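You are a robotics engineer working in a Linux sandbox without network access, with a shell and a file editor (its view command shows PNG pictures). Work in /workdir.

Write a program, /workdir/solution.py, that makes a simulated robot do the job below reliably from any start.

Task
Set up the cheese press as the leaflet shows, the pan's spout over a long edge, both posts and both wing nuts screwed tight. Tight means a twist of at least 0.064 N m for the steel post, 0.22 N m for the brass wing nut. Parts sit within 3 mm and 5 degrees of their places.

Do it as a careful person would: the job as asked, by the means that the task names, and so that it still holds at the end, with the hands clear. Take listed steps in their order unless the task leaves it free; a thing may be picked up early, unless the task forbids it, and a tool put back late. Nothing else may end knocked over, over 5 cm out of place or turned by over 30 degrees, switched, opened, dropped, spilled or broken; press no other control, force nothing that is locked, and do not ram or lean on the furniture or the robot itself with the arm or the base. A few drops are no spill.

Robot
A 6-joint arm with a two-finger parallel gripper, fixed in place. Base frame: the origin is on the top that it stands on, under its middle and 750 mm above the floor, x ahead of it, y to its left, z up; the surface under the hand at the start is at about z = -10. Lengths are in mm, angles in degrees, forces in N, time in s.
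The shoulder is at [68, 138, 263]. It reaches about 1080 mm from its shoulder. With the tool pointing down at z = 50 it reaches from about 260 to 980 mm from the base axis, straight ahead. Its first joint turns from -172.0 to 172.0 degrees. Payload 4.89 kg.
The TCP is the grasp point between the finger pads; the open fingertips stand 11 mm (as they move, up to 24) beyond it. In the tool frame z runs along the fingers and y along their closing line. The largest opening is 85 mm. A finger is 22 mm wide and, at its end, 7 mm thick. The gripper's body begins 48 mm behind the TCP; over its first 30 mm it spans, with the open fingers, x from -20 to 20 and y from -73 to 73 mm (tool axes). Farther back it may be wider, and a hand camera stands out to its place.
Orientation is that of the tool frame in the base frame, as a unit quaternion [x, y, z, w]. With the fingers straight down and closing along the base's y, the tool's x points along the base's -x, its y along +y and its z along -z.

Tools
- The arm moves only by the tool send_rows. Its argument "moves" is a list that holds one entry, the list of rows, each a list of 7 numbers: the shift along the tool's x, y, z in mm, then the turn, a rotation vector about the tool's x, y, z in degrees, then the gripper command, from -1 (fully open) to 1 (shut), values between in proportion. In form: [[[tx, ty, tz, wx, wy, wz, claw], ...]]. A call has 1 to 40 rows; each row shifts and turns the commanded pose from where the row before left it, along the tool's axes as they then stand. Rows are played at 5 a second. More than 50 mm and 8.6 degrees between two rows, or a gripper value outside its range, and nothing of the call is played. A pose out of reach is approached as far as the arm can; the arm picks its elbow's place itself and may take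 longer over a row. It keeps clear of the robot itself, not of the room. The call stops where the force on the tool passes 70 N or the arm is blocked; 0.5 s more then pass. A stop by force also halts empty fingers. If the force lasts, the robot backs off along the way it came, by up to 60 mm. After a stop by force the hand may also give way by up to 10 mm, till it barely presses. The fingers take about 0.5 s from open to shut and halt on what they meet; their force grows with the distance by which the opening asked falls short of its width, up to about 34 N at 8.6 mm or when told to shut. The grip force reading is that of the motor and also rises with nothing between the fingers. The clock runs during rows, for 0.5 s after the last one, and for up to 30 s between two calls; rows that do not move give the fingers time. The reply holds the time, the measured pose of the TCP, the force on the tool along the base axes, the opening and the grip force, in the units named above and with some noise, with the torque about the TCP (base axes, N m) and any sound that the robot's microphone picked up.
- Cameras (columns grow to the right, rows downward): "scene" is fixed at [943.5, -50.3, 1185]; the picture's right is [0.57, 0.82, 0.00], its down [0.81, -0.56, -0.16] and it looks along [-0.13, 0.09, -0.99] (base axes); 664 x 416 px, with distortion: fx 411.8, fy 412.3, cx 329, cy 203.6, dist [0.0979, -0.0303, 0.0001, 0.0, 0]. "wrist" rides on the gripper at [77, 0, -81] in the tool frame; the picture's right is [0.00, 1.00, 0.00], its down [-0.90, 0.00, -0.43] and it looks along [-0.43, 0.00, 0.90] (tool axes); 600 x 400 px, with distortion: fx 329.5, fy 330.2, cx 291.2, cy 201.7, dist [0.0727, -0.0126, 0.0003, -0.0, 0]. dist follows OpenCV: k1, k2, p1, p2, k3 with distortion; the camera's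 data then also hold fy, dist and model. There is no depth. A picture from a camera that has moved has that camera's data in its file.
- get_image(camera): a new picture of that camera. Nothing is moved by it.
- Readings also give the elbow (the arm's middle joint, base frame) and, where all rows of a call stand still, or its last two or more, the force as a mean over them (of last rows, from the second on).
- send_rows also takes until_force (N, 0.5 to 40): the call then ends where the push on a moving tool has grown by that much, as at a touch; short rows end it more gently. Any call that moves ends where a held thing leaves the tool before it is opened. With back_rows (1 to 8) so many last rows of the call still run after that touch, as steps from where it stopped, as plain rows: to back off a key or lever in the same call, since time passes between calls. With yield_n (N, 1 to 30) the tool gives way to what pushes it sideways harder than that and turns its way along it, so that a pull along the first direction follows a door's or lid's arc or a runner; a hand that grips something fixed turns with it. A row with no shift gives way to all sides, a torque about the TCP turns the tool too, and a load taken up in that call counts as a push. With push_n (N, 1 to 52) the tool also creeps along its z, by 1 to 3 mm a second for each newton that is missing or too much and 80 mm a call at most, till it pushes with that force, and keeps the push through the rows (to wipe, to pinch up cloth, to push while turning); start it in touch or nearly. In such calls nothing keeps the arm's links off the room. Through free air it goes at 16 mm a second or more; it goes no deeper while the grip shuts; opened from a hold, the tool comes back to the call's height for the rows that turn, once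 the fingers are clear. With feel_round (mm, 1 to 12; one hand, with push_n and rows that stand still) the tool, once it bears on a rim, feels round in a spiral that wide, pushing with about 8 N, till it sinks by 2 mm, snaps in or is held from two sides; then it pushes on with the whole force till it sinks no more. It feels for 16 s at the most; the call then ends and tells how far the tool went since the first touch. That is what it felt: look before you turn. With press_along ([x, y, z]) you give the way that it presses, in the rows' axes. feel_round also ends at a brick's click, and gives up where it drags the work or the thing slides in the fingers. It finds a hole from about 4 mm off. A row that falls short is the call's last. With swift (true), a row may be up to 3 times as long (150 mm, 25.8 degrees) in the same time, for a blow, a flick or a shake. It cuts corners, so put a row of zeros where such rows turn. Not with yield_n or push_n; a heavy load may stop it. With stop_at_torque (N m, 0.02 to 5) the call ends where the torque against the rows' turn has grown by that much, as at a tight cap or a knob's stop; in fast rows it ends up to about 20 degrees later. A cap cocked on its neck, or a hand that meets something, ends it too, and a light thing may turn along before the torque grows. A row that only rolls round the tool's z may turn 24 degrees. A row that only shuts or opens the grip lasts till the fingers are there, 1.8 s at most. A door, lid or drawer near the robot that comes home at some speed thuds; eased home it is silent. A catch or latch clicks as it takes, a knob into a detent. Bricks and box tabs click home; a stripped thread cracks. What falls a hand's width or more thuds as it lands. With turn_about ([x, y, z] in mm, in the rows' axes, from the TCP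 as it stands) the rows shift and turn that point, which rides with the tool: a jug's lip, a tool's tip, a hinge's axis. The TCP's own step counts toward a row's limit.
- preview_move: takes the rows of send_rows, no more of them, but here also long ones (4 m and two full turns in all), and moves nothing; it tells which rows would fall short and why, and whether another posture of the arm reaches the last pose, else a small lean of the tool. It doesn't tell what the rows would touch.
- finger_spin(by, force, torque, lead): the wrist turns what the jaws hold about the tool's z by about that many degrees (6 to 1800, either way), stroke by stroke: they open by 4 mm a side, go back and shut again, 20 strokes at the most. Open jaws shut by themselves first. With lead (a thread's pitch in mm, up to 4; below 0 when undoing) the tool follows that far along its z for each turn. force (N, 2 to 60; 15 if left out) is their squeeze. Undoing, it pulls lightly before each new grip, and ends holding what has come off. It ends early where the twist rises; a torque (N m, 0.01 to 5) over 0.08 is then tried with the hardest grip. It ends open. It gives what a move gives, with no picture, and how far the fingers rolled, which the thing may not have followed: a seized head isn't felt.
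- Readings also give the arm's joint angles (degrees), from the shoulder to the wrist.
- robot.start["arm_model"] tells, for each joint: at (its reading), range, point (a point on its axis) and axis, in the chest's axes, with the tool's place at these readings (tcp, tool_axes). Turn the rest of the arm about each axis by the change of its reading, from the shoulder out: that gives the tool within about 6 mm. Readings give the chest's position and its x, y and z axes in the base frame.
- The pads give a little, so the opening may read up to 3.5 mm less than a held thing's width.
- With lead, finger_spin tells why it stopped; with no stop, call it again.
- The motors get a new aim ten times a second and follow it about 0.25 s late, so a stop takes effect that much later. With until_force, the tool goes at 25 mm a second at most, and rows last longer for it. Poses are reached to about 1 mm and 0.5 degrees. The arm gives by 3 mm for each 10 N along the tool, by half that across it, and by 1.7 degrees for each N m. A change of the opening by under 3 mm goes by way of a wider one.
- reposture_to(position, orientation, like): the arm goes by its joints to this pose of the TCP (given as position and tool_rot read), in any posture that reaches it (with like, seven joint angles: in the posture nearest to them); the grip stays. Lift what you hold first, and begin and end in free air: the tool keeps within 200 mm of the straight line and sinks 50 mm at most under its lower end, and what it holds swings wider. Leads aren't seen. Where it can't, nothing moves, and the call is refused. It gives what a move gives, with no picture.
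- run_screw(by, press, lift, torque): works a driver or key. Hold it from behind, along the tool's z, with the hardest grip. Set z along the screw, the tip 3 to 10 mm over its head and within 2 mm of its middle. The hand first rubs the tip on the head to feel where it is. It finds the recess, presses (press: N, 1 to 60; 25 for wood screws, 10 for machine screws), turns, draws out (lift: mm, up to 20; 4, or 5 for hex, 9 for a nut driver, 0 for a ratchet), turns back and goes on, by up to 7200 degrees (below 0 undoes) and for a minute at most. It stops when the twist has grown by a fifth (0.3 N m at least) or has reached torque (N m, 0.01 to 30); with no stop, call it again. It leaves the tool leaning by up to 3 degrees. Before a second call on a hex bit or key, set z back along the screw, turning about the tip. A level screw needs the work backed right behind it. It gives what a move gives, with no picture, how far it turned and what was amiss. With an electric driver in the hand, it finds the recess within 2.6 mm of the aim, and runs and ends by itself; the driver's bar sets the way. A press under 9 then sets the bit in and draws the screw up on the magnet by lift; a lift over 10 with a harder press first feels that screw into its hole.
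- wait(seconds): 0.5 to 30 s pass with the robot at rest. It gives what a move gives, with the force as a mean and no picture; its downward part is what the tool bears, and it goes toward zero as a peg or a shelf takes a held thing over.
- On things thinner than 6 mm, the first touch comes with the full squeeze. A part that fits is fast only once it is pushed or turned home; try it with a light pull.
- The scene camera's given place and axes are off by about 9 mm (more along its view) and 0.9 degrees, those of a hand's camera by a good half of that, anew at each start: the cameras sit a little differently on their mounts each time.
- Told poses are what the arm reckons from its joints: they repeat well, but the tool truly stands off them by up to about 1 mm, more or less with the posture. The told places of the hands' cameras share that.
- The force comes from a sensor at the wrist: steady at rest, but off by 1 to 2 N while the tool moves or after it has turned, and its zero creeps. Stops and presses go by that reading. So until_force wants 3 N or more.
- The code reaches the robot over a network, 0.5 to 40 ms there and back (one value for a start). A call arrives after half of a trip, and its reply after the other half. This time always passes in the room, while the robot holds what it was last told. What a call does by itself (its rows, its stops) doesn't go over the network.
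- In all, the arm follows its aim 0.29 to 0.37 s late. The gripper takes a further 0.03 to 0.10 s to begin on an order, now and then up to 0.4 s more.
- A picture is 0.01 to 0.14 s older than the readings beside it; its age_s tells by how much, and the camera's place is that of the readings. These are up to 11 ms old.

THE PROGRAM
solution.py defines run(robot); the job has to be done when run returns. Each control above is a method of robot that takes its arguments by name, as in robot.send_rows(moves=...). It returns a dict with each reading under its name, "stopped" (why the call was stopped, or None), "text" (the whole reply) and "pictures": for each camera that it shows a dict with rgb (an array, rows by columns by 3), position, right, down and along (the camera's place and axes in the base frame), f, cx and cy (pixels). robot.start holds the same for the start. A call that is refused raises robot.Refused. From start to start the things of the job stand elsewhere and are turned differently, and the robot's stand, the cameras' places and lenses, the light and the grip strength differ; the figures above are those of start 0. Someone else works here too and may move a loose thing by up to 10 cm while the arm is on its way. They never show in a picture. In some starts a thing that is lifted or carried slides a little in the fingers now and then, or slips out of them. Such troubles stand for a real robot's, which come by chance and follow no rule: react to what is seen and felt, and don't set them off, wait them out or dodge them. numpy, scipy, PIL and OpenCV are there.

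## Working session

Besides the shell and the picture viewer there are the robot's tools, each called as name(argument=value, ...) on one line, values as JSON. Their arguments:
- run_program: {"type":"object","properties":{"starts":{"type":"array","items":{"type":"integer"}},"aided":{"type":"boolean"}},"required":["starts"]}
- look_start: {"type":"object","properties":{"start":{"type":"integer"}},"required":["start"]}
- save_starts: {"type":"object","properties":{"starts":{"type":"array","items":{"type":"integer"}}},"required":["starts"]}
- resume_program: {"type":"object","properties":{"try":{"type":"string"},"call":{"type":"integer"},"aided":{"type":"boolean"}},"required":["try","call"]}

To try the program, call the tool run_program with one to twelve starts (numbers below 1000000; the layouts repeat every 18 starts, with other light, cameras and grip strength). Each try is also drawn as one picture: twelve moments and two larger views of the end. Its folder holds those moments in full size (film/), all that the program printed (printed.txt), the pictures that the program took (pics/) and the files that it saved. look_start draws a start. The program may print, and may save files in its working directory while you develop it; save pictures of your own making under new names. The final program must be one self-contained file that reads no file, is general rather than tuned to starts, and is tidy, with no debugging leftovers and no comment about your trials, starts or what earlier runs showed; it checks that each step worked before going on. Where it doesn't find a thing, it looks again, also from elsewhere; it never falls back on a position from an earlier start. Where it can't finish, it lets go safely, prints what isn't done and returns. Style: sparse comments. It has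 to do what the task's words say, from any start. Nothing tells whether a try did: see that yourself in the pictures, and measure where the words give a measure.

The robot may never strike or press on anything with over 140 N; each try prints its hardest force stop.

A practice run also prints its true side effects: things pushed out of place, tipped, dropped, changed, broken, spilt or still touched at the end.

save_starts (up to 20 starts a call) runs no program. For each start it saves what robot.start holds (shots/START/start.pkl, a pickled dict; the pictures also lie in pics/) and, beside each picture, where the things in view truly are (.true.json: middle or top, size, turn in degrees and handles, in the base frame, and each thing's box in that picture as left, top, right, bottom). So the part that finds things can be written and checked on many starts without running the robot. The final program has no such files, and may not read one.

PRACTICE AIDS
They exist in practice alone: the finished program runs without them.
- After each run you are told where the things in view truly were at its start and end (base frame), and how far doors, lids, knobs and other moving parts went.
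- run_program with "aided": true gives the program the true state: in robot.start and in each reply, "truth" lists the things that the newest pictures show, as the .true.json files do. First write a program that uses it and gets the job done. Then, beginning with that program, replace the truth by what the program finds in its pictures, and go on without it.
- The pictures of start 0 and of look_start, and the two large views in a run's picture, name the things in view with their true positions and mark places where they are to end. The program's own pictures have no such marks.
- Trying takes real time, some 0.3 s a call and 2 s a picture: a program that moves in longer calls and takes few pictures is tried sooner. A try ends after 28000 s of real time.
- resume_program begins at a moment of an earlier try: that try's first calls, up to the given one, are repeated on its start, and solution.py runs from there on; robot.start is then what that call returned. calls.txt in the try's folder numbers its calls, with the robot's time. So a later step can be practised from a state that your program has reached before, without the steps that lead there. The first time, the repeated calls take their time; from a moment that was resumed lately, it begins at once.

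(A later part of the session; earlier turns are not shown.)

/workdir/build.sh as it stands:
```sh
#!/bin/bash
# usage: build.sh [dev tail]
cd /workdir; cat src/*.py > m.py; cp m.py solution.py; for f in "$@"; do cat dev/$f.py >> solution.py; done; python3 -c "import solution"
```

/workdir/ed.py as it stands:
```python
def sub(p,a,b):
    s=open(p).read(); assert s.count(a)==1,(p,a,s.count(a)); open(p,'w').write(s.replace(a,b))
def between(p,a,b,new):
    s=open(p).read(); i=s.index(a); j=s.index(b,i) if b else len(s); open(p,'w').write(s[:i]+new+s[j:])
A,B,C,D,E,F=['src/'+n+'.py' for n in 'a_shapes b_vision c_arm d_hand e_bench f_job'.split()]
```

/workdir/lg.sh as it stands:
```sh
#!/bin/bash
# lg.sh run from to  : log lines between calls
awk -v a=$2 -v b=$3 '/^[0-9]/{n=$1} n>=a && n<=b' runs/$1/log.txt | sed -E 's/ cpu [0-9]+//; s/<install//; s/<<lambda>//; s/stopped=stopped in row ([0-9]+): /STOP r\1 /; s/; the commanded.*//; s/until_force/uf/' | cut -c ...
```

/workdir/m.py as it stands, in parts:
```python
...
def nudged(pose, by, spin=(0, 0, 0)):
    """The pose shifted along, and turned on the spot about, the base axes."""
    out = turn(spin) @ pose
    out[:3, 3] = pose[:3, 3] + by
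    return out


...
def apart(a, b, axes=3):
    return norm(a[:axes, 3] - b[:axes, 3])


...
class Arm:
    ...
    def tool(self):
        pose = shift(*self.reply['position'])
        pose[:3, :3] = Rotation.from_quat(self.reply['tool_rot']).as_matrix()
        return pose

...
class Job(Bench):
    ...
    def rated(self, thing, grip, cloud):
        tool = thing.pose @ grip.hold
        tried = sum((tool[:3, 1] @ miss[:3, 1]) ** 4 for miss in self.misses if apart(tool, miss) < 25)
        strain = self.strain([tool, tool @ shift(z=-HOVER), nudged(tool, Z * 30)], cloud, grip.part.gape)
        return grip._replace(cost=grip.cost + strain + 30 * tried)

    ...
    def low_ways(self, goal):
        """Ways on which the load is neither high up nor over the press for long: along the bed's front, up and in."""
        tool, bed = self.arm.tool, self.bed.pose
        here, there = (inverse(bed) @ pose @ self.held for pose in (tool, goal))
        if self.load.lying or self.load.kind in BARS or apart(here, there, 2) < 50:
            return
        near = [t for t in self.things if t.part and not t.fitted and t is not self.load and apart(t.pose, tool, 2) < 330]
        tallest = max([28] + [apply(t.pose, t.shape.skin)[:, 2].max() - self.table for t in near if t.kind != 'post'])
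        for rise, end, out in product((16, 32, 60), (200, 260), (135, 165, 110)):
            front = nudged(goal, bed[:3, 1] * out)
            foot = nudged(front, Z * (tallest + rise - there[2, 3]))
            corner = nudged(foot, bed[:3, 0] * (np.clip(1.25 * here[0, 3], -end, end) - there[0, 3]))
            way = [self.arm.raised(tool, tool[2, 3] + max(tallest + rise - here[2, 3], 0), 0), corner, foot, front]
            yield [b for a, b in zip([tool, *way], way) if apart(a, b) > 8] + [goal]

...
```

```bash
cd /workdir && cat t8.py; ./lg.sh 019_start1 708 724 | grep "##\|PIC" | tail -12| cut -c1-140; ./lg.sh 019_start7 897 965 | grep "##\|probe<pick" | grep -v "locate"| cut -c1-140 | tail -24
```

```text
from ex import *
for a in sys.argv[1:]:
    run,n,k=a.split(':'); j,vs=job_at(('018_start'+run) if '_' not in run else run,int(n)); t=time.time(); s=exam(j,vs,k); sh=SHAPES[k]
    if not s: print(a,'none'); continue
    e,T=min([(norm(apply(s.pose,sh.middle)-t['centre']),t['tilt']) for v in vs for t in v.o['truth'] if NAMES.get(t['name'])==k],default=(999,0))
    msg=f'{a} {s.score:.2f} t{tilt(s.pose):.0f} T{T} e{e:.0f} {s.pose[:2,2]} {time.time()-t:.0f}s'
    if e<5:
        th=Thing(k,s.pose,True); j.things.append(th); t=time.time(); o=j.options(th,PARTS[k].sides[-1])
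        if o: g=min(o,key=lambda g:g.cost); msg+=f' n{len(o)} c{g.cost:.0f} lean {lean(th.pose@g.hold):.0f}/{lean(g.hold):.0f} w{g.part.width} {apply(inverse(g.hold),g.part.grip)} {time.time()-t:.0f}s'
        else: msg+=' NO GRIP'
    print(msg,flush=True)
  ## track_bed False 0.58/0.63 d [0.3 0.4] 0.04 ERR [ 0.5 -0.1 -0.2] yaw 0.0 tilt 0
715 PIC wrist look<views_around<seek
717 PIC wrist look<views_around<seek
  ## locate washer views 2 0.61/1.00 t24 e1 T157; 0.52/0.76 t29 e115 T0; 0.42/1.00 t29 e249 T157; 0.41/1.00 t29 e228 T157
719 PIC wrist look<views_around<examine
721 PIC wrist look<views_around<examine
723 PIC wrist look<views_around<examine
  ## locate washer views 3 0.73/1.00 t23 e1 T157; 0.26/1.00 t26 e4 T157; 0.23/1.00 t26 e5 T157; 0.23/1.00 t24 e5 T157
  ## polish washer 0.73/1.00 t23 e1 T157
  ## polish washer 0.73/1.00 t23 e1 T157
  ## polish washer 0.27/1.00 t26 e4 T157
  ## choose hook failed TypeError("'NoneType' object is not subscriptable")
  ## polish washer 0.19/0.98 t23 e180 T0
  ## polish washer 0.26/0.88 t3 e261 T0
  ## polish washer 0.15/1.00 t23 e248 T0
  ## polish washer 0.21/0.97 t29 e263 T0
  ## polish washer 0.18/1.00 t22 e151 T0
  ## polish washer 0.15/0.94 t3 e142 T0
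  ## polish washer 0.20/1.00 t33 e171 T0
  ## polish washer 0.64/1.00 t2 e1 T0
  ## polish washer 0.64/1.00 t2 e1 T0
  ## polish washer 0.21/1.00 t28 e29 T0
  ## choose washer 1 at [762.4 132.6  -0.4] lean 35 [  7.1  50.5 147.4] in 35 w 25.8 c 34
  ## pinpoint washer 0.67/1.00 [762.2 132.9  -0.4] ERR [-0.8 -0.1 -0.4] yaw 83.1 tilt 0
939 2792.9 probe<pick uf=7 [767.8 139.0 31.5] F [0.3 0.2 0.2] tz -0.01 o 42.0 j6 147.8 hardest press of base, trunk or arm so f=80 N stops s
940 2794.3 probe<pick uf=7 [768.0 138.9 29.4] F [0.9 1.2 -0.7] tz -0.04 o 42.0 j6 147.6 STOP r3 the force on the tool changed by as much as 
  ## polish washer 0.17/1.00 t24 e153 T0
  ## polish washer 0.14/1.00 t1 e133 T0
  ## polish washer 0.15/1.00 t10 e154 T0
  ## polish washer 0.67/1.00 t2 e1 T0
  ## polish washer 0.67/1.00 t2 e1 T0
  ## polish washer 0.21/1.00 t28 e28 T0
  ## choose washer 1 at [762.2 132.5  -0.7] lean 35 [  7.   50.6 147.4] in 35 w 25.8 c 64
  ## pinpoint washer 0.67/1.00 [761.8 132.1  -0.7] ERR [-1.2 -0.9 -0.7] yaw 83.0 tilt 0
963 2866.9 probe<pick uf=7 [768.3 138.6 30.9] F [2.7 0.7 1.2] tz -0.03 o 41.6 j6 147.3 hardest press of base, trunk or arm so f=80 N stops s
964 2868.3 probe<pick uf=7 [768.2 138.4 29.7] F [1.8 0.6 -1.0] tz -0.05 o 41.6 j6 148.1 STOP r3 the force on the tool changed by as much as 
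```

```bash
cd /workdir && python3 - <<'EOF'
from ed import *
sub(F,"""            front = nudged(goal, bed[:3, 1] * out)
            foot = nudged(front, Z * (tallest + rise - there[2, 3]))
""","""            foot = nudged(goal, bed[:3, 1] * out + Z * (tallest + rise - there[2, 3]))
            front = nudged(goal, bed[:3, 1] * out + Z * 15)
""")
sub(F,"""        tried = sum((tool[:3, 1] @ miss[:3, 1]) ** 4 for miss in self.misses if apart(tool, miss) < 25)""",
"""        tried = sum((tool[:3, 1] @ miss[:3, 1]) ** 4 * (1 + (tool[:3, 2] @ miss[:3, 2]) ** 30)
                    for miss in self.misses if apart(tool, miss) < 25)""")
sub(F,"strain + 30 * tried","strain + 20 * tried")
EOF
./build.sh log full; python3 t9.py 0 9; ./lg.sh 019_start41 56 130 | grep "##" | grep -v "locate\|polish"| cut -c1-150 | head -40;  ./lg.sh 019_start41 417 560 | grep "choose\|probe<pick\|pinp" | cut -c1-120
```

```text
0 pos:0/37 pos:0/33 pan:3/39 mol:9/38 fol:1/37 pus:0/38 bar:-/34 spr:0/43 spr:2/43 yok:-/40 was:6/49 was:6/44 nut:0/46 nut:0/39 0.2
9 pos:0/37 pos:0/32 pan:6/41 mol:6/34 fol:0/35 pus:0/38 bar:-/24 spr:0/41 spr:0/40 yok:-/23 was:11/52 was:-/27 nut:0/46 nut:0/41 0.3
  ## track_bed False 0.71/0.97 d [0.2 0. ] -0.01 ERR [0.5 0.2 0.2] yaw 0.3 tilt 0
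  ## choose post -1 at [678.2 389.7  -1.8] lean 0 [21.7 77.7  6.7] in 0 w 9.5 c 1
  ## pinpoint post 0.58/1.00 [678.1 389.3  -1.8] ERR [ 0.1 -0.7  0.2] yaw -90.0 tilt 0
  ## pinpoint post 0.58/1.00 [677.9 389.5  -1.8] ERR [-0.1 -0.5  0.2] yaw -90.0 tilt 0
  ## track_load post 0.48/0.74 slid 0.49/0.73 d [-0.2  0.4 -0.1] [-0.1 -0.  -0. ] ERR [0.7 0.4 0. ] yaw 89.6 tilt 0
  ## track_bed False 0.68/0.88 d [-0.2  0. ] 0.04 ERR [0.5 0.2 0.2] yaw 0.3 tilt 0
  ## lower False to 15 [-0.4 -0.1 15.1] tilt 0.2
  ## lower False to 12.5 [ 0.1 -0.6 13.1] tilt 0.2
  ## lower False to 10 [0.8 0.4 9.9] tilt 0.2
  ## lower False to 2 [-0.7  0.   1.7] tilt 0.2
  ## lower True to -7.0 [-0.7  0.3  0.2] tilt 0.2
  ## enter True [-0.7  0.3  0.2]
  ## wrench_foot True
  ## choose post 1 at [721.2 369.   10.1] lean 14 [ 14.3  99.8 -28.4] in 81 w 9.5 c 41
  ## pinpoint post 0.52/0.73 [721.5 368.7  10.1] ERR [68.5 64.7 27.1] yaw 1.2 tilt 95
440 1049.8 probe<pick uf=7 [671.2 322.1 35.9] F [0.4 1.1 1.0] tz -0.01 o 19.9 j6 -28.3 STOP r10 the force on the tool ch
  ## choose post 1 at [721.8 368.    9.5] lean 42 [  7.3 115.7 151.8] in 53 w 9.5 c 47
  ## pinpoint post 0.52/0.82 [721.4 368.6   9.5] ERR [68.4 64.6 26.5] yaw 1.1 tilt 95
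458 1141.8 probe<pick uf=7 [652.9 304.3 24.6] F [-0.8 -1.7 1.1] tz 0.0 o 20.4 j6 151.5 
459 1143.0 probe<pick uf=7 [653.0 304.5 24.3] F [0.4 0.0 0.3] tz 0.02 o 20.4 j6 151.6 STOP r3 the force on the tool chan
  ## choose post 1 at [722.1 368.5  13. ] lean 21 [ 13.1 103.8 -28.3] in 75 w 9.5 c 67
  ## pinpoint post 0.48/0.73 [722.  368.7  13. ] ERR [68.  63.7 30. ] yaw 1.2 tilt 95
477 1228.1 probe<pick uf=7 [672.6 322.1 35.3] F [0.5 0.8 -1.4] tz -0.01 o 19.9 j6 -28.7 STOP r10 the force on the tool c
  ## choose post 1 at [720.2 368.9   9.4] lean 42 [  7.1 115.8 151.2] in 52 w 9.5 c 77
  ## pinpoint post 0.49/0.82 [721.1 368.2   9.4] ERR [68.1 64.2 26.4] yaw 0.1 tilt 95
495 1317.8 probe<pick uf=7 [651.9 303.7 24.2] F [-0.4 -0.5 0.1] tz 0.02 o 20.4 j6 151.6 
496 1319.0 probe<pick uf=7 [652.6 303.9 23.5] F [0.0 0.6 0.0] tz -0.05 o 20.4 j6 151.7 STOP r3 the force on the tool cha
  ## choose post 1 at [722.2 368.4  12.3] lean 14 [ 14.5  99.1 -27.7] in 82 w 9.5 c 99
  ## pinpoint post 0.47/0.77 [722.5 368.9  12.3] ERR [68.5 63.9 29.3] yaw 1.0 tilt 95
514 1404.9 probe<pick uf=7 [675.8 324.2 34.1] F [-0.3 0.4 0.0] tz -0.01 o 20.8 j6 -28.1 STOP r10 the force on the tool c
  ## choose post 1 at [721.1 367.9  13.1] lean 42 [  7.  116.3 151.6] in 54 w 9.5 c 107
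  ## pinpoint post 0.51/0.83 [721.1 368.1  13.1] ERR [68.1 64.1 30.1] yaw 0.1 tilt 95
533 1499.5 probe<pick uf=7 [650.8 301.5 23.0] F [-0.8 -0.8 1.0] tz -0.03 o 19.9 j6 151.2 
534 1500.7 probe<pick uf=7 [650.8 301.7 22.9] F [1.2 0.2 1.5] tz 0.06 o 19.9 j6 151.8 STOP r3 the force on the tool chan
  ## choose post 1 at [721.1 368.1  10.7] lean 28 [ 11.7 107.4 -28.5] in 67 w 9.5 c 133
  ## pinpoint post 0.56/0.72 [721.2 368.5  10.7] ERR [68.2 64.5 27.7] yaw 0.4 tilt 95
552 1588.9 probe<pick uf=7 [669.7 319.8 35.9] F [1.5 1.9 0.4] tz 0.0 o 20.4 j6 -29.1 STOP r10 the force on the tool chan
```

```bash
cd /workdir && ./lg.sh 019_start41 128 420 | grep "track_\|enter [TF]" | cut -c6-140 | awk '/enter/{if(++n>4) next} /track/{n=0} 1';  echo; ./lg.sh 019_start12 42 340 | grep "track_\|enter [TF]\|choose" | cut -c6-140 | awk '/enter/{if(++n>3) next} /track/{n=0} 1' | tail -22; echo; ./lg.sh 019_start12 515 800 | grep "track_\|enter [TF]\|choose" | cut -c6-140 | awk '/enter/{if(++n>2) next} /track/{n=0} 1' | head -12
```

```text
track_bed False 0.59/0.92 d [-0.1 -0.2] 0.00 ERR [0.5 0.2 0.2] yaw 0.3 tilt 0
track_load post 0.10/0.46 slid 0.14/0.50 d [-0.  -0.1 -0. ] [ 0. -0. -0.] ERR [1.5 0.4 8.6] yaw -13.8 tilt 178
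track_bed False 0.56/0.40 d [ 0.3 -0.5] 0.02 ERR [0.5 0.2 0.2] yaw 0.3 tilt 0
enter False [ 0.4  0.4 16.2]
track_load post 0.07/0.48 slid 0.13/0.54 d [21.3  0.  20.3] [ 0. -0. -0.] ERR [  1.8   0.3 -29.1] yaw -13.3 tilt 178
track_bed False 0.65/0.30 d [ 0.6 -0.5] -0.03 ERR [0.5 0.2 0.2] yaw 0.3 tilt 0
enter False [ 0.6  0.3 -7.8]
enter False [-0.3  0.  -6.3]
enter False [-0.5  0.3 -7.5]
enter False [-0.5  0.2 -7.3]
track_load post 0.10/0.54 slid 0.13/0.65 d [12.2  0.  11.7] [ 0. -0. -0.] ERR [  1.1   0.4 -45.8] yaw -13.8 tilt 178
track_bed False 0.61/0.32 d [ 0.4 -0.5] 0.01 ERR [0.5 0.2 0.2] yaw 0.3 tilt 0
enter False [ 0.   0.6 -6.5]
enter False [ 0.1 -0.  -6.6]
enter False [ 0.4 -0.3 -7.3]
enter False [ 0.5  1.  -6.2]
track_load post 0.07/0.64 slid 0.15/0.64 d [6.8 0.1 6.6] [-0.2  0.   0.1] ERR [  1.   -0.  -55.9] yaw -14.3 tilt 178
track_bed False 0.56/0.32 d [-0.5 -0.4] 0.02 ERR [0.5 0.2 0.2] yaw 0.3 tilt 0
enter False [-0.7  0.1 -7.1]
enter False [-0.1  0.4 -7.5]
enter False [-0.8  0.7 -6.8]
enter False [ 0.1 -0.1 -6.8]
track_load post 0.09/0.65 slid 0.14/0.76 d [25.1  0.2 25.5] [-0. -0.  0.] ERR [  1.5  -0.2 -91.8] yaw -14.8 tilt 179
track_bed False 0.61/0.28 d [-0.4 -0.4] 0.10 ERR [0.5 0.2 0.2] yaw 0.3 tilt 0

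track_bed False 0.61/0.88 d [ 0.3 -0.1] -0.24 ERR [ 0.2 -0.3 -0.3] yaw 0.3 tilt 0
choose post 1 at [777.1 365.   15.6] lean 21 [27.7 70.9 73.7] in 73 w 9.5 c 44
track_load post 0.33/0.33 slid 0.58/0.33 d [-2.6  0.  -1.9] [ 0.  -2.1  0.1] ERR [ 3.8 -4.7 -1.8] yaw -7.0 tilt 2
track_bed False 0.65/0.25 d [ 0.4 -0.6] -0.17 ERR [ 0.2 -0.3 -0.3] yaw 0.3 tilt 0
enter False [ 0.4 -0.2  6.6]
track_load post 0.55/0.33 slid 0.53/0.33 d [-0.1 -0.   0. ] [-0.   0.  -0.1] ERR [ 1.6 -1.4 -1.5] yaw -10.6 tilt 4
track_bed False 0.64/0.24 d [ 0.8 -0.7] -0.00 ERR [ 0.2 -0.3 -0.3] yaw 0.3 tilt 0
enter False [ 0.8 -0.1  6.3]
enter False [-0.   0.3  6.2]
enter False [ 0.3 -0.5  6.4]
track_load post 0.57/0.33 slid 0.52/0.33 d [-0.  0.  0.] [-0.  0. -0.] ERR [ 0.3 -1.4 -2.2] yaw -10.6 tilt 4
track_bed False 0.67/0.24 d [ 0.2 -0.6] -0.15 ERR [ 0.2 -0.3 -0.3] yaw 0.3 tilt 0
enter False [-0.7  0.2  6.1]
enter False [ 0.4 -0.4  6.3]
enter False [-0.7  0.5  6.2]
track_load post 0.59/0.33 slid 0.54/0.33 d [0. 0. 0.] [-0. -0. -0.] ERR [ 1.2 -1.7 -2. ] yaw -11.7 tilt 4
track_bed False 0.67/0.25 d [ 0.2 -0.7] -0.17 ERR [ 0.2 -0.3 -0.3] yaw 0.3 tilt 0
enter False [0.6 0.2 6.2]
enter False [0.4 0.1 6.2]
enter False [-0.   0.   6.3]
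track_load post 0.58/0.33 slid 0.54/0.33 d [0.  0.1 0. ] [-0.  0. -0.] ERR [ 1.2 -1.8 -2.4] yaw -12.6 tilt 4
track_bed False 0.68/0.25 d [ 0.3 -0.5] -0.09 ERR [ 0.2 -0.3 -0.3] yaw 0.3 tilt 0

track_bed False 0.63/0.71 d [-0.   0.5] -0.19 ERR [-0.  -0.2 -0.3] yaw -0.4 tilt 0
choose pusher 0 at [ 486.3 -182.    32. ] lean 49 [-69.7 134.4  56.2] in 41 w 47.6 c 25
track_load pusher 0.40/0.68 slid 0.62/0.68 d [-0.5 -0.1  1.3] [-0.  0.  0.] ERR [ 0.7 -1.5 -0.2] yaw -11.6 tilt 179
track_bed False 0.95/0.07 d [-0.1 -0. ] -0.16 ERR [-0.  -0.2 -0.3] yaw -0.4 tilt 0
enter False [ 0.2 -0.3 22.7]
track_load pusher 0.12/0.68 slid 0.68/0.64 d [-1.6  0.  -2.5] [ 0.  0. -0.] ERR [-0.1 -1.4  2.7] yaw -12.6 tilt 177
track_bed False 0.96/0.08 d [-0. -0.] -0.15 ERR [-0.  -0.2 -0.3] yaw -0.4 tilt 0
enter False [ 0.1  0.1 25.6]
enter False [ 0.1  0.7 25.7]
track_load pusher 0.66/0.64 slid 0.66/0.64 d [ 0.1  0.  -0.1] [ 0.  0. -0.] ERR [-0.5 -1.5  2. ] yaw -12.6 tilt 177
track_bed False 0.96/0.08 d [-0.1 -0. ] -0.17 ERR [-0.  -0.2 -0.3] yaw -0.4 tilt 0
enter False [ 0.2  0.1 25.7]
```

```bash
cd /workdir; wc -l src/*.py; cat build.sh; cat src/f_job.py
```

```text
  336 src/a_shapes.py
  294 src/b_vision.py
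   86 src/c_arm.py
  164 src/d_hand.py
  401 src/e_bench.py
  546 src/f_job.py
 1827 total
#!/bin/bash
# usage: build.sh [dev tail]
cd /workdir; cat src/*.py > m.py; cp m.py solution.py; for f in "$@"; do cat dev/$f.py >> solution.py; done; python3 -c "import solution"


# ---------------------------------------------------------------- the job

Grip = namedtuple('Grip', 'cost hold part')
HOVER = 55.0
POST_TWIST, POST_PITCH, POST_THREAD = 0.12, 1.25, 1490.0
NUT_TWIST, NUT_PITCH, NUT_SEAT, NUT_SLACK = 0.31, 1.5, 165.5, 0.7
PECKS = [(0.0, 0.0)] + [(r * cos(a), r * sin(a)) for r, step in ((1.4, 60), (2.7, 30), (4, 20)) for a in range(0, 360, step)]


def screwed(nut, angle):
    return nudged(nut, -Z * NUT_PITCH * angle / 360, -Z * angle)


class Job(Bench):
    def __init__(self, robot):
        super().__init__(robot)
        self.fitted, self.misses = {}, []
        self.studs = {side: np.array([side * POST_SPAN, 0.0]) for side in (-1, 1)}
        self.rib_heading = self.origin = self.leaflet_home = None
        self.tight = False

    # -- planning

    def seat(self, kind, side):
        left, right = self.studs[-1], self.studs[1]
        if side:
            spot = shift(*self.studs[side])
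        elif kind in BARS:
            spot = shift(*(left + right) / 2) @ turn(Z * atan(*(right - left)[::-1]))
        elif kind in ('mold', 'follower', 'pusher'):
            below = self.fitted[list(PARTS)[list(PARTS).index(kind) - 1], 0]
            spot = shift(*0.5 * apply(inverse(self.bed.pose), below.middle)[:2])
        else:
            spot = np.eye(4)
        return self.bed.pose @ spot @ shift(z=BED_TOP + PARTS[kind].seat)

    def strain(self, tools, cloud, gape=None):
        """How awkward the poses are for the arm; infinite if it cannot take them freely."""
        gap = 30.0
        for tool in tools:
            gap = min(gap, self.kinematics.clearance(tool, PALM, cloud, self.table + BOARD))
            if gape and gap > 8:
                beside = cloud[cloud[:, 2] > lowest(tool, finger_boxes(gape)) + 0.5]
                gap = min(gap, self.kinematics.clearance(tool, finger_boxes(gape), beside, self.table) + 7.5)
            if gap <= (8 if gape else 5):
                return np.inf
        postures = [self.kinematics.posture(tool) for tool in tools]
        return max(0, (24 if gape else 12) - gap) + max(0, 32 - min(p.bend for p in postures)) / 2 + abs(postures[0].roll) / 60

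    def best_spin(self, kind, side, held, cloud):
        """The turn about its axis in which a held part goes in most easily, and the strain of that."""
        part, options = PARTS[kind], []
        for spin in (0, 180) if kind in ('pan', *BARS) else range(0, 360, 30):
            tool = self.seat(kind, side) @ turn(Z * spin) @ inverse(held)
            strain = self.strain([tool, nudged(tool, Z * (part.mouth - part.seat + 25))], cloud)
            options.append((strain + 4 * abs(tool[:3, 0] @ self.bed.pose[:3, 0]), spin))
        return min(options)

    def rated(self, thing, grip, cloud):
        tool = thing.pose @ grip.hold
        tried = sum((tool[:3, 1] @ miss[:3, 1]) ** 4 * (1 + (tool[:3, 2] @ miss[:3, 2]) ** 30)
                    for miss in self.misses if apart(tool, miss) < 25)
        strain = self.strain([tool, tool @ shift(z=-HOVER), nudged(tool, Z * 30)], cloud, grip.part.gape)
        return grip._replace(cost=grip.cost + strain + 20 * tried)

    def top_grips(self, thing, cloud):
        part = thing.part
        # On its rib a thin part leaves the fingertips room below it; after a miss they try without that.
        raised = (part.low < 0 and abs(thing.bottom - self.table - part.rests[0]) < 2
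                  and not sum(apart(thing.pose, miss) < 50 for miss in self.misses) % 2)
        low = part.low if raised else max(part.low, 1.0)
        floor = thing.bottom + min(low, 1) - 0.7
        spins = (0, -14, 14, -63, 63, -117, 117) if thing.kind == 'pan' else range(0, 360, part.period or 15)
        if thing.kind == 'washer' and raised:
            spins = [self.rib_heading - heading(thing.pose) + a + b for a in (0, 180) for b in (-22, -11, 0, 11, 22)]
        for pitch in range(-42, 64 if thing.astray else 43, 7):
            holds = [turn(Z * spin) @ pinch(part.grip, flip, pitch, part.width, part.grip[2] - low)
                     for spin, flip in product(spins, (0, 180) if part.grip[1] else (0,))]
            options = [self.rated(thing, Grip(abs(pitch) / 3 + 3 * bool(pitch) + narrower, hold, part._replace(gape=part.gape - narrower)), cloud)
                       for hold in holds if lowest(thing.pose @ hold, finger_boxes(part.width)) > floor
                       for narrower in (0, 8)[:1 + thing.astray]]
            yield from sorted(options, key=lambda grip: grip.cost)[:1]

    def side_grips(self, thing, cloud):
        """Grips from above that are slanting or sideways ones once the part is upright again."""
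        floor = thing.bottom + 0.8
        for index, (spot, width, across) in enumerate(FLANKS.get(thing.kind, ())):
            if across is None and not thing.lying:
                continue
            part = thing.part._replace(grip=spot, width=width, gape=width + 11)
            line = unit(np.cross(Z, thing.pose[:3, 2]) if across is None else thing.pose[:3, :3] @ across)
            slope = atan(line[2], norm(line[:2]))
            frame = shift(*apply(thing.pose, spot)) @ turn(Z * atan(-line[0], line[1])) @ turn(X * (slope - np.clip(slope, -11, 11)))
            for pitch, flip in product(range(-63, 64, 7), (0, 180)):
                options = []
                for aside, depth in product((0, -4.5, 4.5, -8, 8), (10, 6.5, 3.5)):
                    tool = frame @ downward(flip, pitch) @ shift(aside, 0, depth - fingertip(width))
                    hold, low = inverse(thing.pose) @ tool, lowest(tool, finger_boxes(width))
                    cost = (abs(pitch) ** 2 + lean(hold) ** 2) / 300 + 100 / min(depth, 11 - abs(aside)) + 4 * index
                    if low > floor:
                        options.append(Grip(cost + 8 * (low < self.table + BOARD), hold, part))
                yield from sorted((self.rated(thing, grip, cloud) for grip in options), key=lambda grip: grip.cost)[:1]

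    def grips(self, thing, cloud):
        """The best ways to take the part for each lean of the hand; a hold is the tool's pose in the part's frame."""
        found = [*([] if thing.lying else self.top_grips(thing, cloud)), *(self.side_grips(thing, cloud) if thing.astray else [])]
        return [grip for grip in found if grip.cost < np.inf]

    def options(self, thing, side):
        """The grips, costed up to the seat; one in which the part cannot be fitted still serves to move it."""
        cloud = self.cloud(thing)
        return [grip._replace(cost=grip.cost + min(self.best_spin(thing.kind, side, inverse(grip.hold), cloud)[0], 500))
                for grip in self.grips(thing, cloud)]

    def choose(self, kind, side):
        options = [(thing, grip) for thing in self.loose(kind) for grip in self.options(thing, side)]
        if not options:
            self.forget(self.loose(kind)[-1])
            raise Trouble('there is no way to grip it')
        return min(options, key=lambda option: option[1].cost)

    def better_place(self, side):
        """Where to lay the load down so that it can be taken in a better way."""
        was, places = Thing(self.load.kind, self.origin), []
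        before_bed = apply(self.bed.pose, 140 * Y) - [*was.middle[:2], was.bottom]
        for way, yaw in product((before_bed, 0 * X), range(0, 360, 45)):
            thing = Thing(was.kind, shift(*was.middle + way) @ turn(Z * yaw) @ shift(*-was.middle) @ was.pose, astray=True)
            cost = self.strain([thing.pose @ inverse(self.held)], self.cloud(), self.load.part.gape)
            if cost < np.inf and not self.hemmed_in(thing.pose):
                places += [(cost + grip.cost, thing.pose) for grip in self.options(thing, side)]
        return min(places, key=lambda place: place[0], default=(0, self.origin))[1]

    def hemmed_in(self, pose):
        """How far the things close around the load, at that pose, rise above its underside."""
        body, cloud = apply(pose, self.load.shape.bounds.skin(5)), self.cloud()
        near = KDTree(body[:, :2]).query(cloud[:, :2])[0] < 12
        return np.max(cloud[near, 2] - body[:, 2].min(), initial=0)

    def low_ways(self, goal):
        """Ways on which the load is neither high up nor over the press for long: along the bed's front, up and in."""
        tool, bed = self.arm.tool, self.bed.pose
        here, there = (inverse(bed) @ pose @ self.held for pose in (tool, goal))
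        if self.load.lying or self.load.kind in BARS or apart(here, there, 2) < 50:
            return
        near = [t for t in self.things if t.part and not t.fitted and t is not self.load and apart(t.pose, tool, 2) < 330]
        tallest = max([28] + [apply(t.pose, t.shape.skin)[:, 2].max() - self.table for t in near if t.kind != 'post'])
        for rise, end, out in product((16, 32, 60), (200, 260), (135, 165, 110)):
            foot = nudged(goal, bed[:3, 1] * out + Z * (tallest + rise - there[2, 3]))
            front = nudged(goal, bed[:3, 1] * out + Z * 15)
            corner = nudged(foot, bed[:3, 0] * (np.clip(1.25 * here[0, 3], -end, end) - there[0, 3]))
            way = [self.arm.raised(tool, tool[2, 3] + max(tallest + rise - here[2, 3], 0), 0), corner, foot, front]
            yield [b for a, b in zip([tool, *way], way) if apart(a, b) > 8] + [goal]

    # -- the leaflet's stand

    def free_place_for_leaflet(self):
        """The nearest place at which the stand leaves the arm room to reach every part."""
        def beads(links):
            return np.array([[*(p + t * (q - p)), r] for p, q, r in links for t in np.linspace(0, 1, 14)])
        choices = [[self.kinematics.posture(t.pose @ grip.hold) for grip in grips if grip.cost < min(g.cost for g in grips) + 8]
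                   for t in self.things if t.part for grips in [self.grips(t, self.cloud(t, self.leaflet))] if grips]
        lookouts = [self.kinematics.posture(shift(*apply(self.bed.pose, [x, 0, 340])) @ downward(0)) for x in (-380, 380)]
        azimuths = [posture.azimuth for posture in [postures[0] for postures in choices] + lookouts if posture]
        reaches = [[beads(posture.links) for posture in postures] for postures in choices]
        reaches += [[beads([self.kinematics.shoulder(a) for a in np.arange(min(azimuths) - 10, max(azimuths) + 5, 3)])]]
        options = []
        for x, y, yaw in product(range(-40, 41, 10), range(-40, 41, 10), range(-24, 25, 4)):
            if np.hypot(x, y) < 43:
                pose = nudged(self.leaflet.pose, [x, y, 0], Z * yaw)
                card, back = self.leaflet.shape.solids[0], inverse(pose)
                gap = min(max((card.distance(apply(back, b[:, :3])) - b[:, 3]).min() for b in ways) for ways in reaches)
                bother = np.hypot(x, y) / 10 + abs(yaw) / 5 + 15 * any((x, y, yaw))
                options.append((max(0, 30 - gap) + bother, pose))
        return min(options, key=lambda option: option[0])[1]

    def move_leaflet(self, goal):
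        arm, leaflet = self.arm, self.leaflet
        arm.grip(85)
        views = [self.look(apply(leaflet.pose, [0, 0, 150]), 480, [heading(leaflet.pose) + yaw], 10) for yaw in (30, 90)]
        found = self.slabs(views[-1], 'leaflet', heading(leaflet.pose) + np.arange(-30, 31, 3), leaflet.middle, 120)
        best = best_of(fit(views, leaflet.shape, nudged(pose, Z * (self.table - pose[2, 3])), spread=(9, 9, 0, 0, 0, 3))
                       for pose in [leaflet.pose] + [s.pose for s in found[:3]])
        if best.score < 0.45:
            raise Trouble('the leaflet is not where it was')
        leaflet.pose = best.pose
        holds = [CARD @ shift(y=306 + fingertip(3) - 30) @ turn(X * 90) @ turn(Z * flip) for flip in (0, 180)]
        hold = min(holds, key=lambda h: self.strain([leaflet.pose @ h, goal @ h], self.cloud(leaflet)))
        arm.grip(50)
        self.go(leaflet.pose @ hold @ shift(z=-HOVER))
        try:
            if arm.probe(leaflet.pose @ hold, 6, 5):
                raise Trouble('the fingers met the leaflet')
            if not arm.take(3):
                raise Trouble('the fingers missed the leaflet')
            arm.follow([nudged(arm.tool, Z * 9), nudged(goal @ hold, Z * 9)], 5, 2.5)
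            leaflet.pose = goal
            arm.probe(goal @ hold, 5)
        finally:
            arm.grip(50)
            arm.follow([arm.tool @ shift(z=-HOVER)], 15)

    def make_room(self):
        goal = self.free_place_for_leaflet()
        if not np.allclose(goal, self.leaflet.pose):
            home = self.leaflet.pose
            with suppress(Lost):
                self.retry('moving the leaflet aside', lambda: self.move_leaflet(goal), 2)
                self.leaflet_home = home

    # -- taking and fitting a part

    def pick(self, kind, side):
        arm = self.arm
        thing, (_, hold, part) = self.choose(kind, side)
        arm.grip(part.gape)
        yaw, views = self.kinematics.unwound(thing.pose @ hold)[5], []
        if not thing.astray:
            views.append(self.look(thing.middle, 170 + 1.3 * thing.shape.radius, [yaw - 90, yaw + 90], -5))
            self.pinpoint(thing, views)
        self.go(thing.pose @ hold @ shift(z=-HOVER))
        self.pinpoint(thing, views + [arm.wrist_view()])
        tool = thing.pose @ hold
        met = arm.probe(tool @ shift(z=-6), 7, 5) or (arm.probe(tool, 7, 3) and apart(arm.tool, tool) > 2)
        off = shift(*(inverse(arm.tool) @ tool)[:3, 3] * [1, 0, 1]) @ turn(Y * rotation_between(arm.tool, tool))
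        if met or not arm.take(part.width):
            self.misses.append(tool)
            self.forget(thing)
            raise Trouble('the fingers met something' if met else 'the fingers did not close on it')
        self.load, self.held, thing.part = thing, off @ inverse(hold), part
        # A post that came off its peg can be set down again only on the flat bed.
        self.origin = self.bed.pose @ shift(z=BED_TOP) if kind == 'post' and not thing.astray else thing.pose
        self.lift()

    def lift(self):
        tool = self.arm.tool
        rise = max(30, self.hemmed_in(tool @ self.held) + 20)
        goal = self.arm.raised(tool, tool[2, 3] + rise, 0) if rise > 30 else nudged(tool, Z * rise)
        if self.arm.probe(goal, 20, 5) and self.arm.probe(goal, 12, 5):
            raise Trouble('it is stuck')

    def height_over(self, seat):
        return (self.arm.tool @ self.held - seat)[2, 3]

    def lower(self, seat, height, force, step):
        """Shifts the load toward a height over its seat; tells whether it met something."""
        tool = self.arm.tool
        return self.arm.probe(nudged(tool, (seat - tool @ self.held)[:3, 3] + Z * height), force, step)

    def enter(self, seat):
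        """From over its mouth, brings the load down to the seat; tells whether it got there."""
        part = self.load.part
        depth = part.mouth - part.seat
        # A push on one end would tip the bars, so springs and washers are let go just short of them.
        end = max(1.0, 1.5 - part.low) if self.load.kind in ('spring', 'washer') else -7.0
        for gap in (7, 4.5, 2):
            if self.height_over(seat) > depth + gap + 1 and self.lower(seat, depth + gap, 4, 2):
                return False
        met = self.lower(seat, max(end, depth - 6), 3, 1)
        for force in (4, 6, 9):
            left = self.height_over(seat)
            if left > depth - 3 or left < (2 if met else end + 1):
                break
            if left > 16:
                self.lower(seat, max(end, 0) + 5, force, 4)
            met = self.lower(seat, end, force, 1)
        return (met or end > 0) and self.height_over(seat) < min(max(end, 0) + 4, depth - 3)

    def place(self, side):
        arm, kind, part = self.arm, self.load.kind, self.load.part
        depth = part.mouth - part.seat
        strain, spin = self.best_spin(kind, side, self.held, self.cloud())
        if strain == np.inf:
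            self.origin = self.better_place(side)
            raise Trouble('it has to be taken in another way')

        def over(gap):
            return nudged(self.seat(kind, side) @ turn(Z * spin) @ inverse(self.held), Z * (depth + gap))

        def sight(trust):
            view = arm.wrist_view()
            self.track_load(view, trust)
            return self.track_bed([view])
        for _ in range(3):
            self.go(over(30), ways=self.low_ways(over(30)))
            if not sight(0.06):
                break
        for count in (1, 7, 19, 37):
            arm.probe(over(10), 5, 5)
            heights = []
            for x, y in PECKS[:count]:
                seat = self.seat(kind, side) @ shift(x, y)
                if self.enter(seat):
                    return
                heights.append(self.height_over(seat))
                arm.follow([nudged(arm.tool, Z * (max(depth - heights[-1], 0) + 4))], 5)
            if min(heights) > depth + 2:
                self.held = inverse(arm.tool) @ nudged(arm.tool @ self.held, Z * (depth - min(heights)))
            arm.follow([over(18)], 6, hold=1)
            sight(0.01)
        raise Trouble('it would not go in')

    def release(self):
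        self.things.remove(self.load)
        self.things.append(Thing(self.load.kind, upright(self.arm.tool @ self.held)))
        width, self.load = self.load.part.width, None
        self.arm.grip(width + 10)
        return self.things[-1]

    def withdraw(self):
        """Straight up, until the fingers are above what stands between them."""
        tool = self.arm.tool
        near = [p[2] for p in self.cloud() if abs(p[0] - tool[0, 3]) < 40 and abs(p[1] - tool[1, 3]) < 40]
        level = max([self.ceiling, *near]) + 50
        if level > tool[2, 3] + 1:
            self.arm.follow([self.arm.raised(tool, level, 0)], 15)

    def sits(self, thing, side, sunk=0.0):
        seat = self.seat(thing.kind, side) @ shift(z=-sunk)
        askew = abs(wrap(heading(thing.pose) - heading(seat), 180)) if thing.kind in ('pan', *BARS) else 0
        return apart(thing.pose, seat, 2) < 2.8 and abs((thing.pose - seat)[2, 3]) < 3.5 and max(askew, tilt(thing.pose)) < 4

    def close_views(self, thing):
        across = heading(self.bed.pose) - 90
        self.withdraw()
        self.arm.grip(85)
        views = [self.look(thing.middle, 190 + 1.2 * thing.shape.radius, [across + yaw], -5) for yaw in (-40, 40)]
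        self.track_bed(views)
        return views

    def inspect(self, thing, side, sunk=0.0):
        """Tells from pictures from two sides whether the part sits in its place, screwed down by sunk."""
        views = self.close_views(thing)
        start = shift(*self.seat(thing.kind, side)[:3, 3] - Z * sunk) @ turn(Z * heading(thing.pose))
        seen = fit(views, thing.shape, start, self.neighbours(thing), (2, 2, 2, 0, 0, 3 * bool(thing.part.period)))
        good = seen.score > 0.6 * thing.part.clear and self.sits(Thing(thing.kind, seen.pose), side, sunk)
        if good and thing.kind == 'pan':
            good = abs(spout_bearing(views, seen.pose) or 0) < 10
        if good:
            thing.pose = nudged(seen.pose, Z * (start - seen.pose)[2, 3])
        return good

    def install(self, kind, side):
        self.find_missing()
        landed = [thing for thing in self.loose(kind) if self.sits(thing, side, 2.5 * (kind == 'post'))]
        if not landed:
            self.pick(kind, side)
            self.place(side)
        thing = landed[0] if landed else self.release()
        try:
            if kind == 'post':
                self.screw_post(thing, side)
                if self.inspect(thing, side, thing.part.seat):
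                    self.studs[side] = apply(inverse(self.bed.pose), thing.middle)[:2]
            elif not landed and not self.inspect(thing, side):
                raise Trouble('it does not sit in its place')
        except Trouble:
            self.forget(thing)
            raise
        thing.fitted, self.fitted[kind, side] = True, thing

    # -- screwing

    def wrench_foot(self, post):
        """Twists the post by its thick foot, on which the fingers slip less; tells whether it is tight."""
        arm, cloud = self.arm, self.cloud()
        tools = [shift(*post.pose[:3, 3] + Z * 21) @ downward(yaw, -38) @ shift(z=12 - fingertip(20)) for yaw in range(0, 360, 15)]
        tool = min(tools, key=lambda t: self.strain([t, nudged(t, 0 * Z, Z * -36), nudged(t, Z * 200)], cloud, 40))
        arm.grip(40)
        self.withdraw()
        self.go(nudged(tool, Z * 200))
        if arm.probe(tool, 7, 5):
            raise Trouble('the fingers met something')
        arm.settle(tool)
        return arm.holds_twist(POST_TWIST, post.pose[:3, 3])

    def screw_post(self, post, side):
        arm, angle = self.arm, POST_THREAD
        for _ in range(3):
            post.pose = self.seat('post', side) @ shift(z=-post.part.seat)
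            axis = apply(post.pose, Z * (post.part.low + 3 + fingertip(post.part.width)))
            tool = shift(*axis) @ downward(self.kinematics.unwound(arm.tool)[5])
            if apart(arm.tool, tool) > 50 or lean(arm.tool) > 50:
                self.withdraw()
                arm.grip(30)
                self.go(nudged(tool, Z * HOVER))
            arm.follow([tool], 5, 3)
            arm.settle(tool)
            while angle > 5:
                arm.roll(-angle - 50, 23)
                if not arm.take(post.part.width):
                    raise Trouble('the fingers did not close on it')
                angle -= arm.roll(angle, 20, POST_PITCH)
                arm.grip(22)
            if self.wrench_foot(post):
                return
            angle = 600
        raise Trouble('it did not screw tight')

    def aim_wings(self, nut, view):
        """Reads from a picture how far the nut has turned, since the fingers slip on its hub."""
        best = best_of(fit([view], nut.shape, nut.pose @ turn(Z * spin), self.neighbours(nut), (1, 1, 1, 0, 0, 5))
                       for spin in range(-90, 90, 10))
        if best.score > 0.25:
            nut.pose = screwed(nut.pose, wrap(heading(nut.pose) - heading(best.pose), 180))

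    def nut_height(self, side):
        return self.fitted['nut', side].pose[2, 3] - self.table - BED_TOP - NUT_SEAT

    def on_hub(self, side):
        """The pose in which the fingers take the nut's hub with room to turn it."""
        nut = self.fitted['nut', side]
        hub = shift(*self.seat('nut', side)[:2, 3], nut.pose[2, 3] + 2.5 + fingertip(nut.part.width))
        tools = [hub @ downward(heading(nut.pose) + flip) for flip in (0, 180)]
        return min(tools, key=lambda tool: abs(self.kinematics.posture(tool).roll + 75))

    def reach_nut(self, side):
        arm, nut = self.arm, self.fitted['nut', side]
        arm.grip(58)
        self.go(nudged(self.on_hub(side), Z * 45))
        view = arm.wrist_view()
        self.track_bed([view])
        self.aim_wings(nut, view)
        self.go(nudged(self.on_hub(side), Z * 40))
        if arm.probe(self.on_hub(side), 7, 5):
            raise Trouble('the fingers met something')
        arm.settle(self.on_hub(side))

    def stroke_nut(self, side, tighten):
        """Gives the nut up to half a turn; tells whether it is now tight or, if not to be tightened, nearly down."""
        arm, nut, tool, height = self.arm, self.fitted['nut', side], self.on_hub(side), self.nut_height(side)
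        arm.roll(self.kinematics.posture(tool).roll - self.kinematics.posture(arm.tool).roll, 23)
        if apart(arm.tool, tool) > 1.3:
            arm.settle(tool)
        idle = arm.idle_twist() if tighten else 0.0
        # With a light squeeze the wings can spread the fingers, which softens the stop.
        arm.grip(nut.part.width - 2.5)
        if abs(arm.opening - nut.part.width) > 1.4:
            raise Trouble('the fingers did not close on the nut')
        if tighten:
            turned, tight = arm.turn_until(NUT_TWIST, idle, 180, NUT_PITCH)
        else:
            angle = np.clip((height - 0.3) / NUT_PITCH * 360, 60, 180)
            turned, tight = arm.roll(angle, 22.5 if height > 2 else 10, NUT_PITCH, stop_at_torque=0.4), False
        nut.pose = screwed(nut.pose, turned)
        arm.grip(58)
        self.aim_wings(nut, arm.wrist_view())
        return tight if tighten else self.nut_height(side) < NUT_SLACK

    def screw_nut(self, side, tighten):
        self.reach_nut(side)
        for _ in range(8 if tighten else 24):
            if self.stroke_nut(side, tighten):
                self.withdraw()
                return
            if self.nut_height(side) < -2.5:
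                break
        raise Trouble('a nut does not come tight' if tighten else 'a nut does not run down')

    def gauge_nut(self, side):
        """Checks the nut's reckoned height against pictures from two sides, and tells it."""
        nut, views = self.fitted['nut', side], self.close_views(self.fitted['nut', side])
        starts = [nudged(self.seat('nut', side), -Z * sunk, Z * spin) for sunk in (0, 3, 6, 9) for spin in range(0, 180, 12)]
        best = best_of(fit(views, nut.shape, start, self.neighbours(nut), (1, 1, 2, 0, 0, 5)) for start in starts)
        if best.score < 0.3:
            raise Trouble('a nut is not seen on its post')
        if apart(best.pose, nut.pose) > 2.2:
            nut.pose = best.pose
        return self.nut_height(side)

    def tighten_nuts(self):
        """Both nuts are run down before either is tightened, so that the bars stay level."""
        for side in (-1, 1):
            if self.nut_height(side) > NUT_SLACK:
                self.screw_nut(side, tighten=False)
            if self.gauge_nut(side) > 2:
                raise Trouble('a nut has not run down')
        for side in (1, -1, 1):
            self.screw_nut(side, tighten=True)
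        if max(abs(self.gauge_nut(side)) for side in (1, -1)) > 2.5:
            raise Trouble('a nut is not down on its washer')
        self.tight = True

    # -- the whole

    def put_back(self):
        """Sets the load down where it came from or, failing that, on what is under it."""
        with suppress(Trouble):
            self.lift()
            self.go(nudged(self.origin @ inverse(self.held), Z * (self.hemmed_in(self.origin) + 30)))
        if self.arm.held_width:
            self.arm.probe(nudged(self.arm.tool, Z * (self.table - self.arm.tool[2, 3])), 4, 2)

    def let_go(self):
        """Leaves the hand empty and clear of things."""
        if self.load:
            if self.arm.held_width:
                with suppress(Trouble):
                    self.put_back()
            self.forget(self.release())
        self.arm.grip(min(85, max(self.arm.width, self.arm.opening + 10 * (self.arm.opening > self.arm.width + 1))))
        self.withdraw()

    def retry(self, name, step, tries):
        for _ in range(tries):
            try:
                return step()
            except Trouble as trouble:
                print(f'{name}: {trouble}')
            with suppress(Trouble):
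                self.let_go()
                self.track_bed([self.look(self.bed.middle, 450)])
        raise Lost(f'{name} failed')

    def assemble(self):
        self.arm.follow([self.arm.raised(self.arm.tool, max(self.arm.tool[2, 3], 340), 0)], hold=1)
        calibrate_roughly([self.arm.wrist_view()])
        self.measure_bed()
        self.survey()
        self.rib_heading = heading([*self.loose('bar'), *self.loose('yoke'), self.bed][0].pose)
        if self.leaflet:
            self.make_room()
        for kind, part in PARTS.items():
            for side in part.sides:
                self.retry(f'fitting the {kind}', lambda: self.install(kind, side), 8)
        self.retry('tightening the nuts', self.tighten_nuts, 3)
        if self.leaflet_home is not None:
            self.retry('putting the leaflet back', lambda: self.move_leaflet(self.leaflet_home), 2)
        self.arm.grip(85)
        self.look(self.bed.middle, 480)

    def undone(self):
        parts = [kind for kind, part in PARTS.items() for side in part.sides if (kind, side) not in self.fitted]
        return parts + ['tightening the nuts'] * (not self.tight)


def run(robot):
    job = Job(robot)
    try:
        job.assemble()
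    except (Trouble, Lost, robot.Refused) as trouble:
        print(f'Stopped: {trouble}')
        with suppress(Trouble, robot.Refused):
            job.let_go()
    print('Not done: ' + ', '.join(job.undone()) if job.undone() else 'The press is set up and tight.')
```

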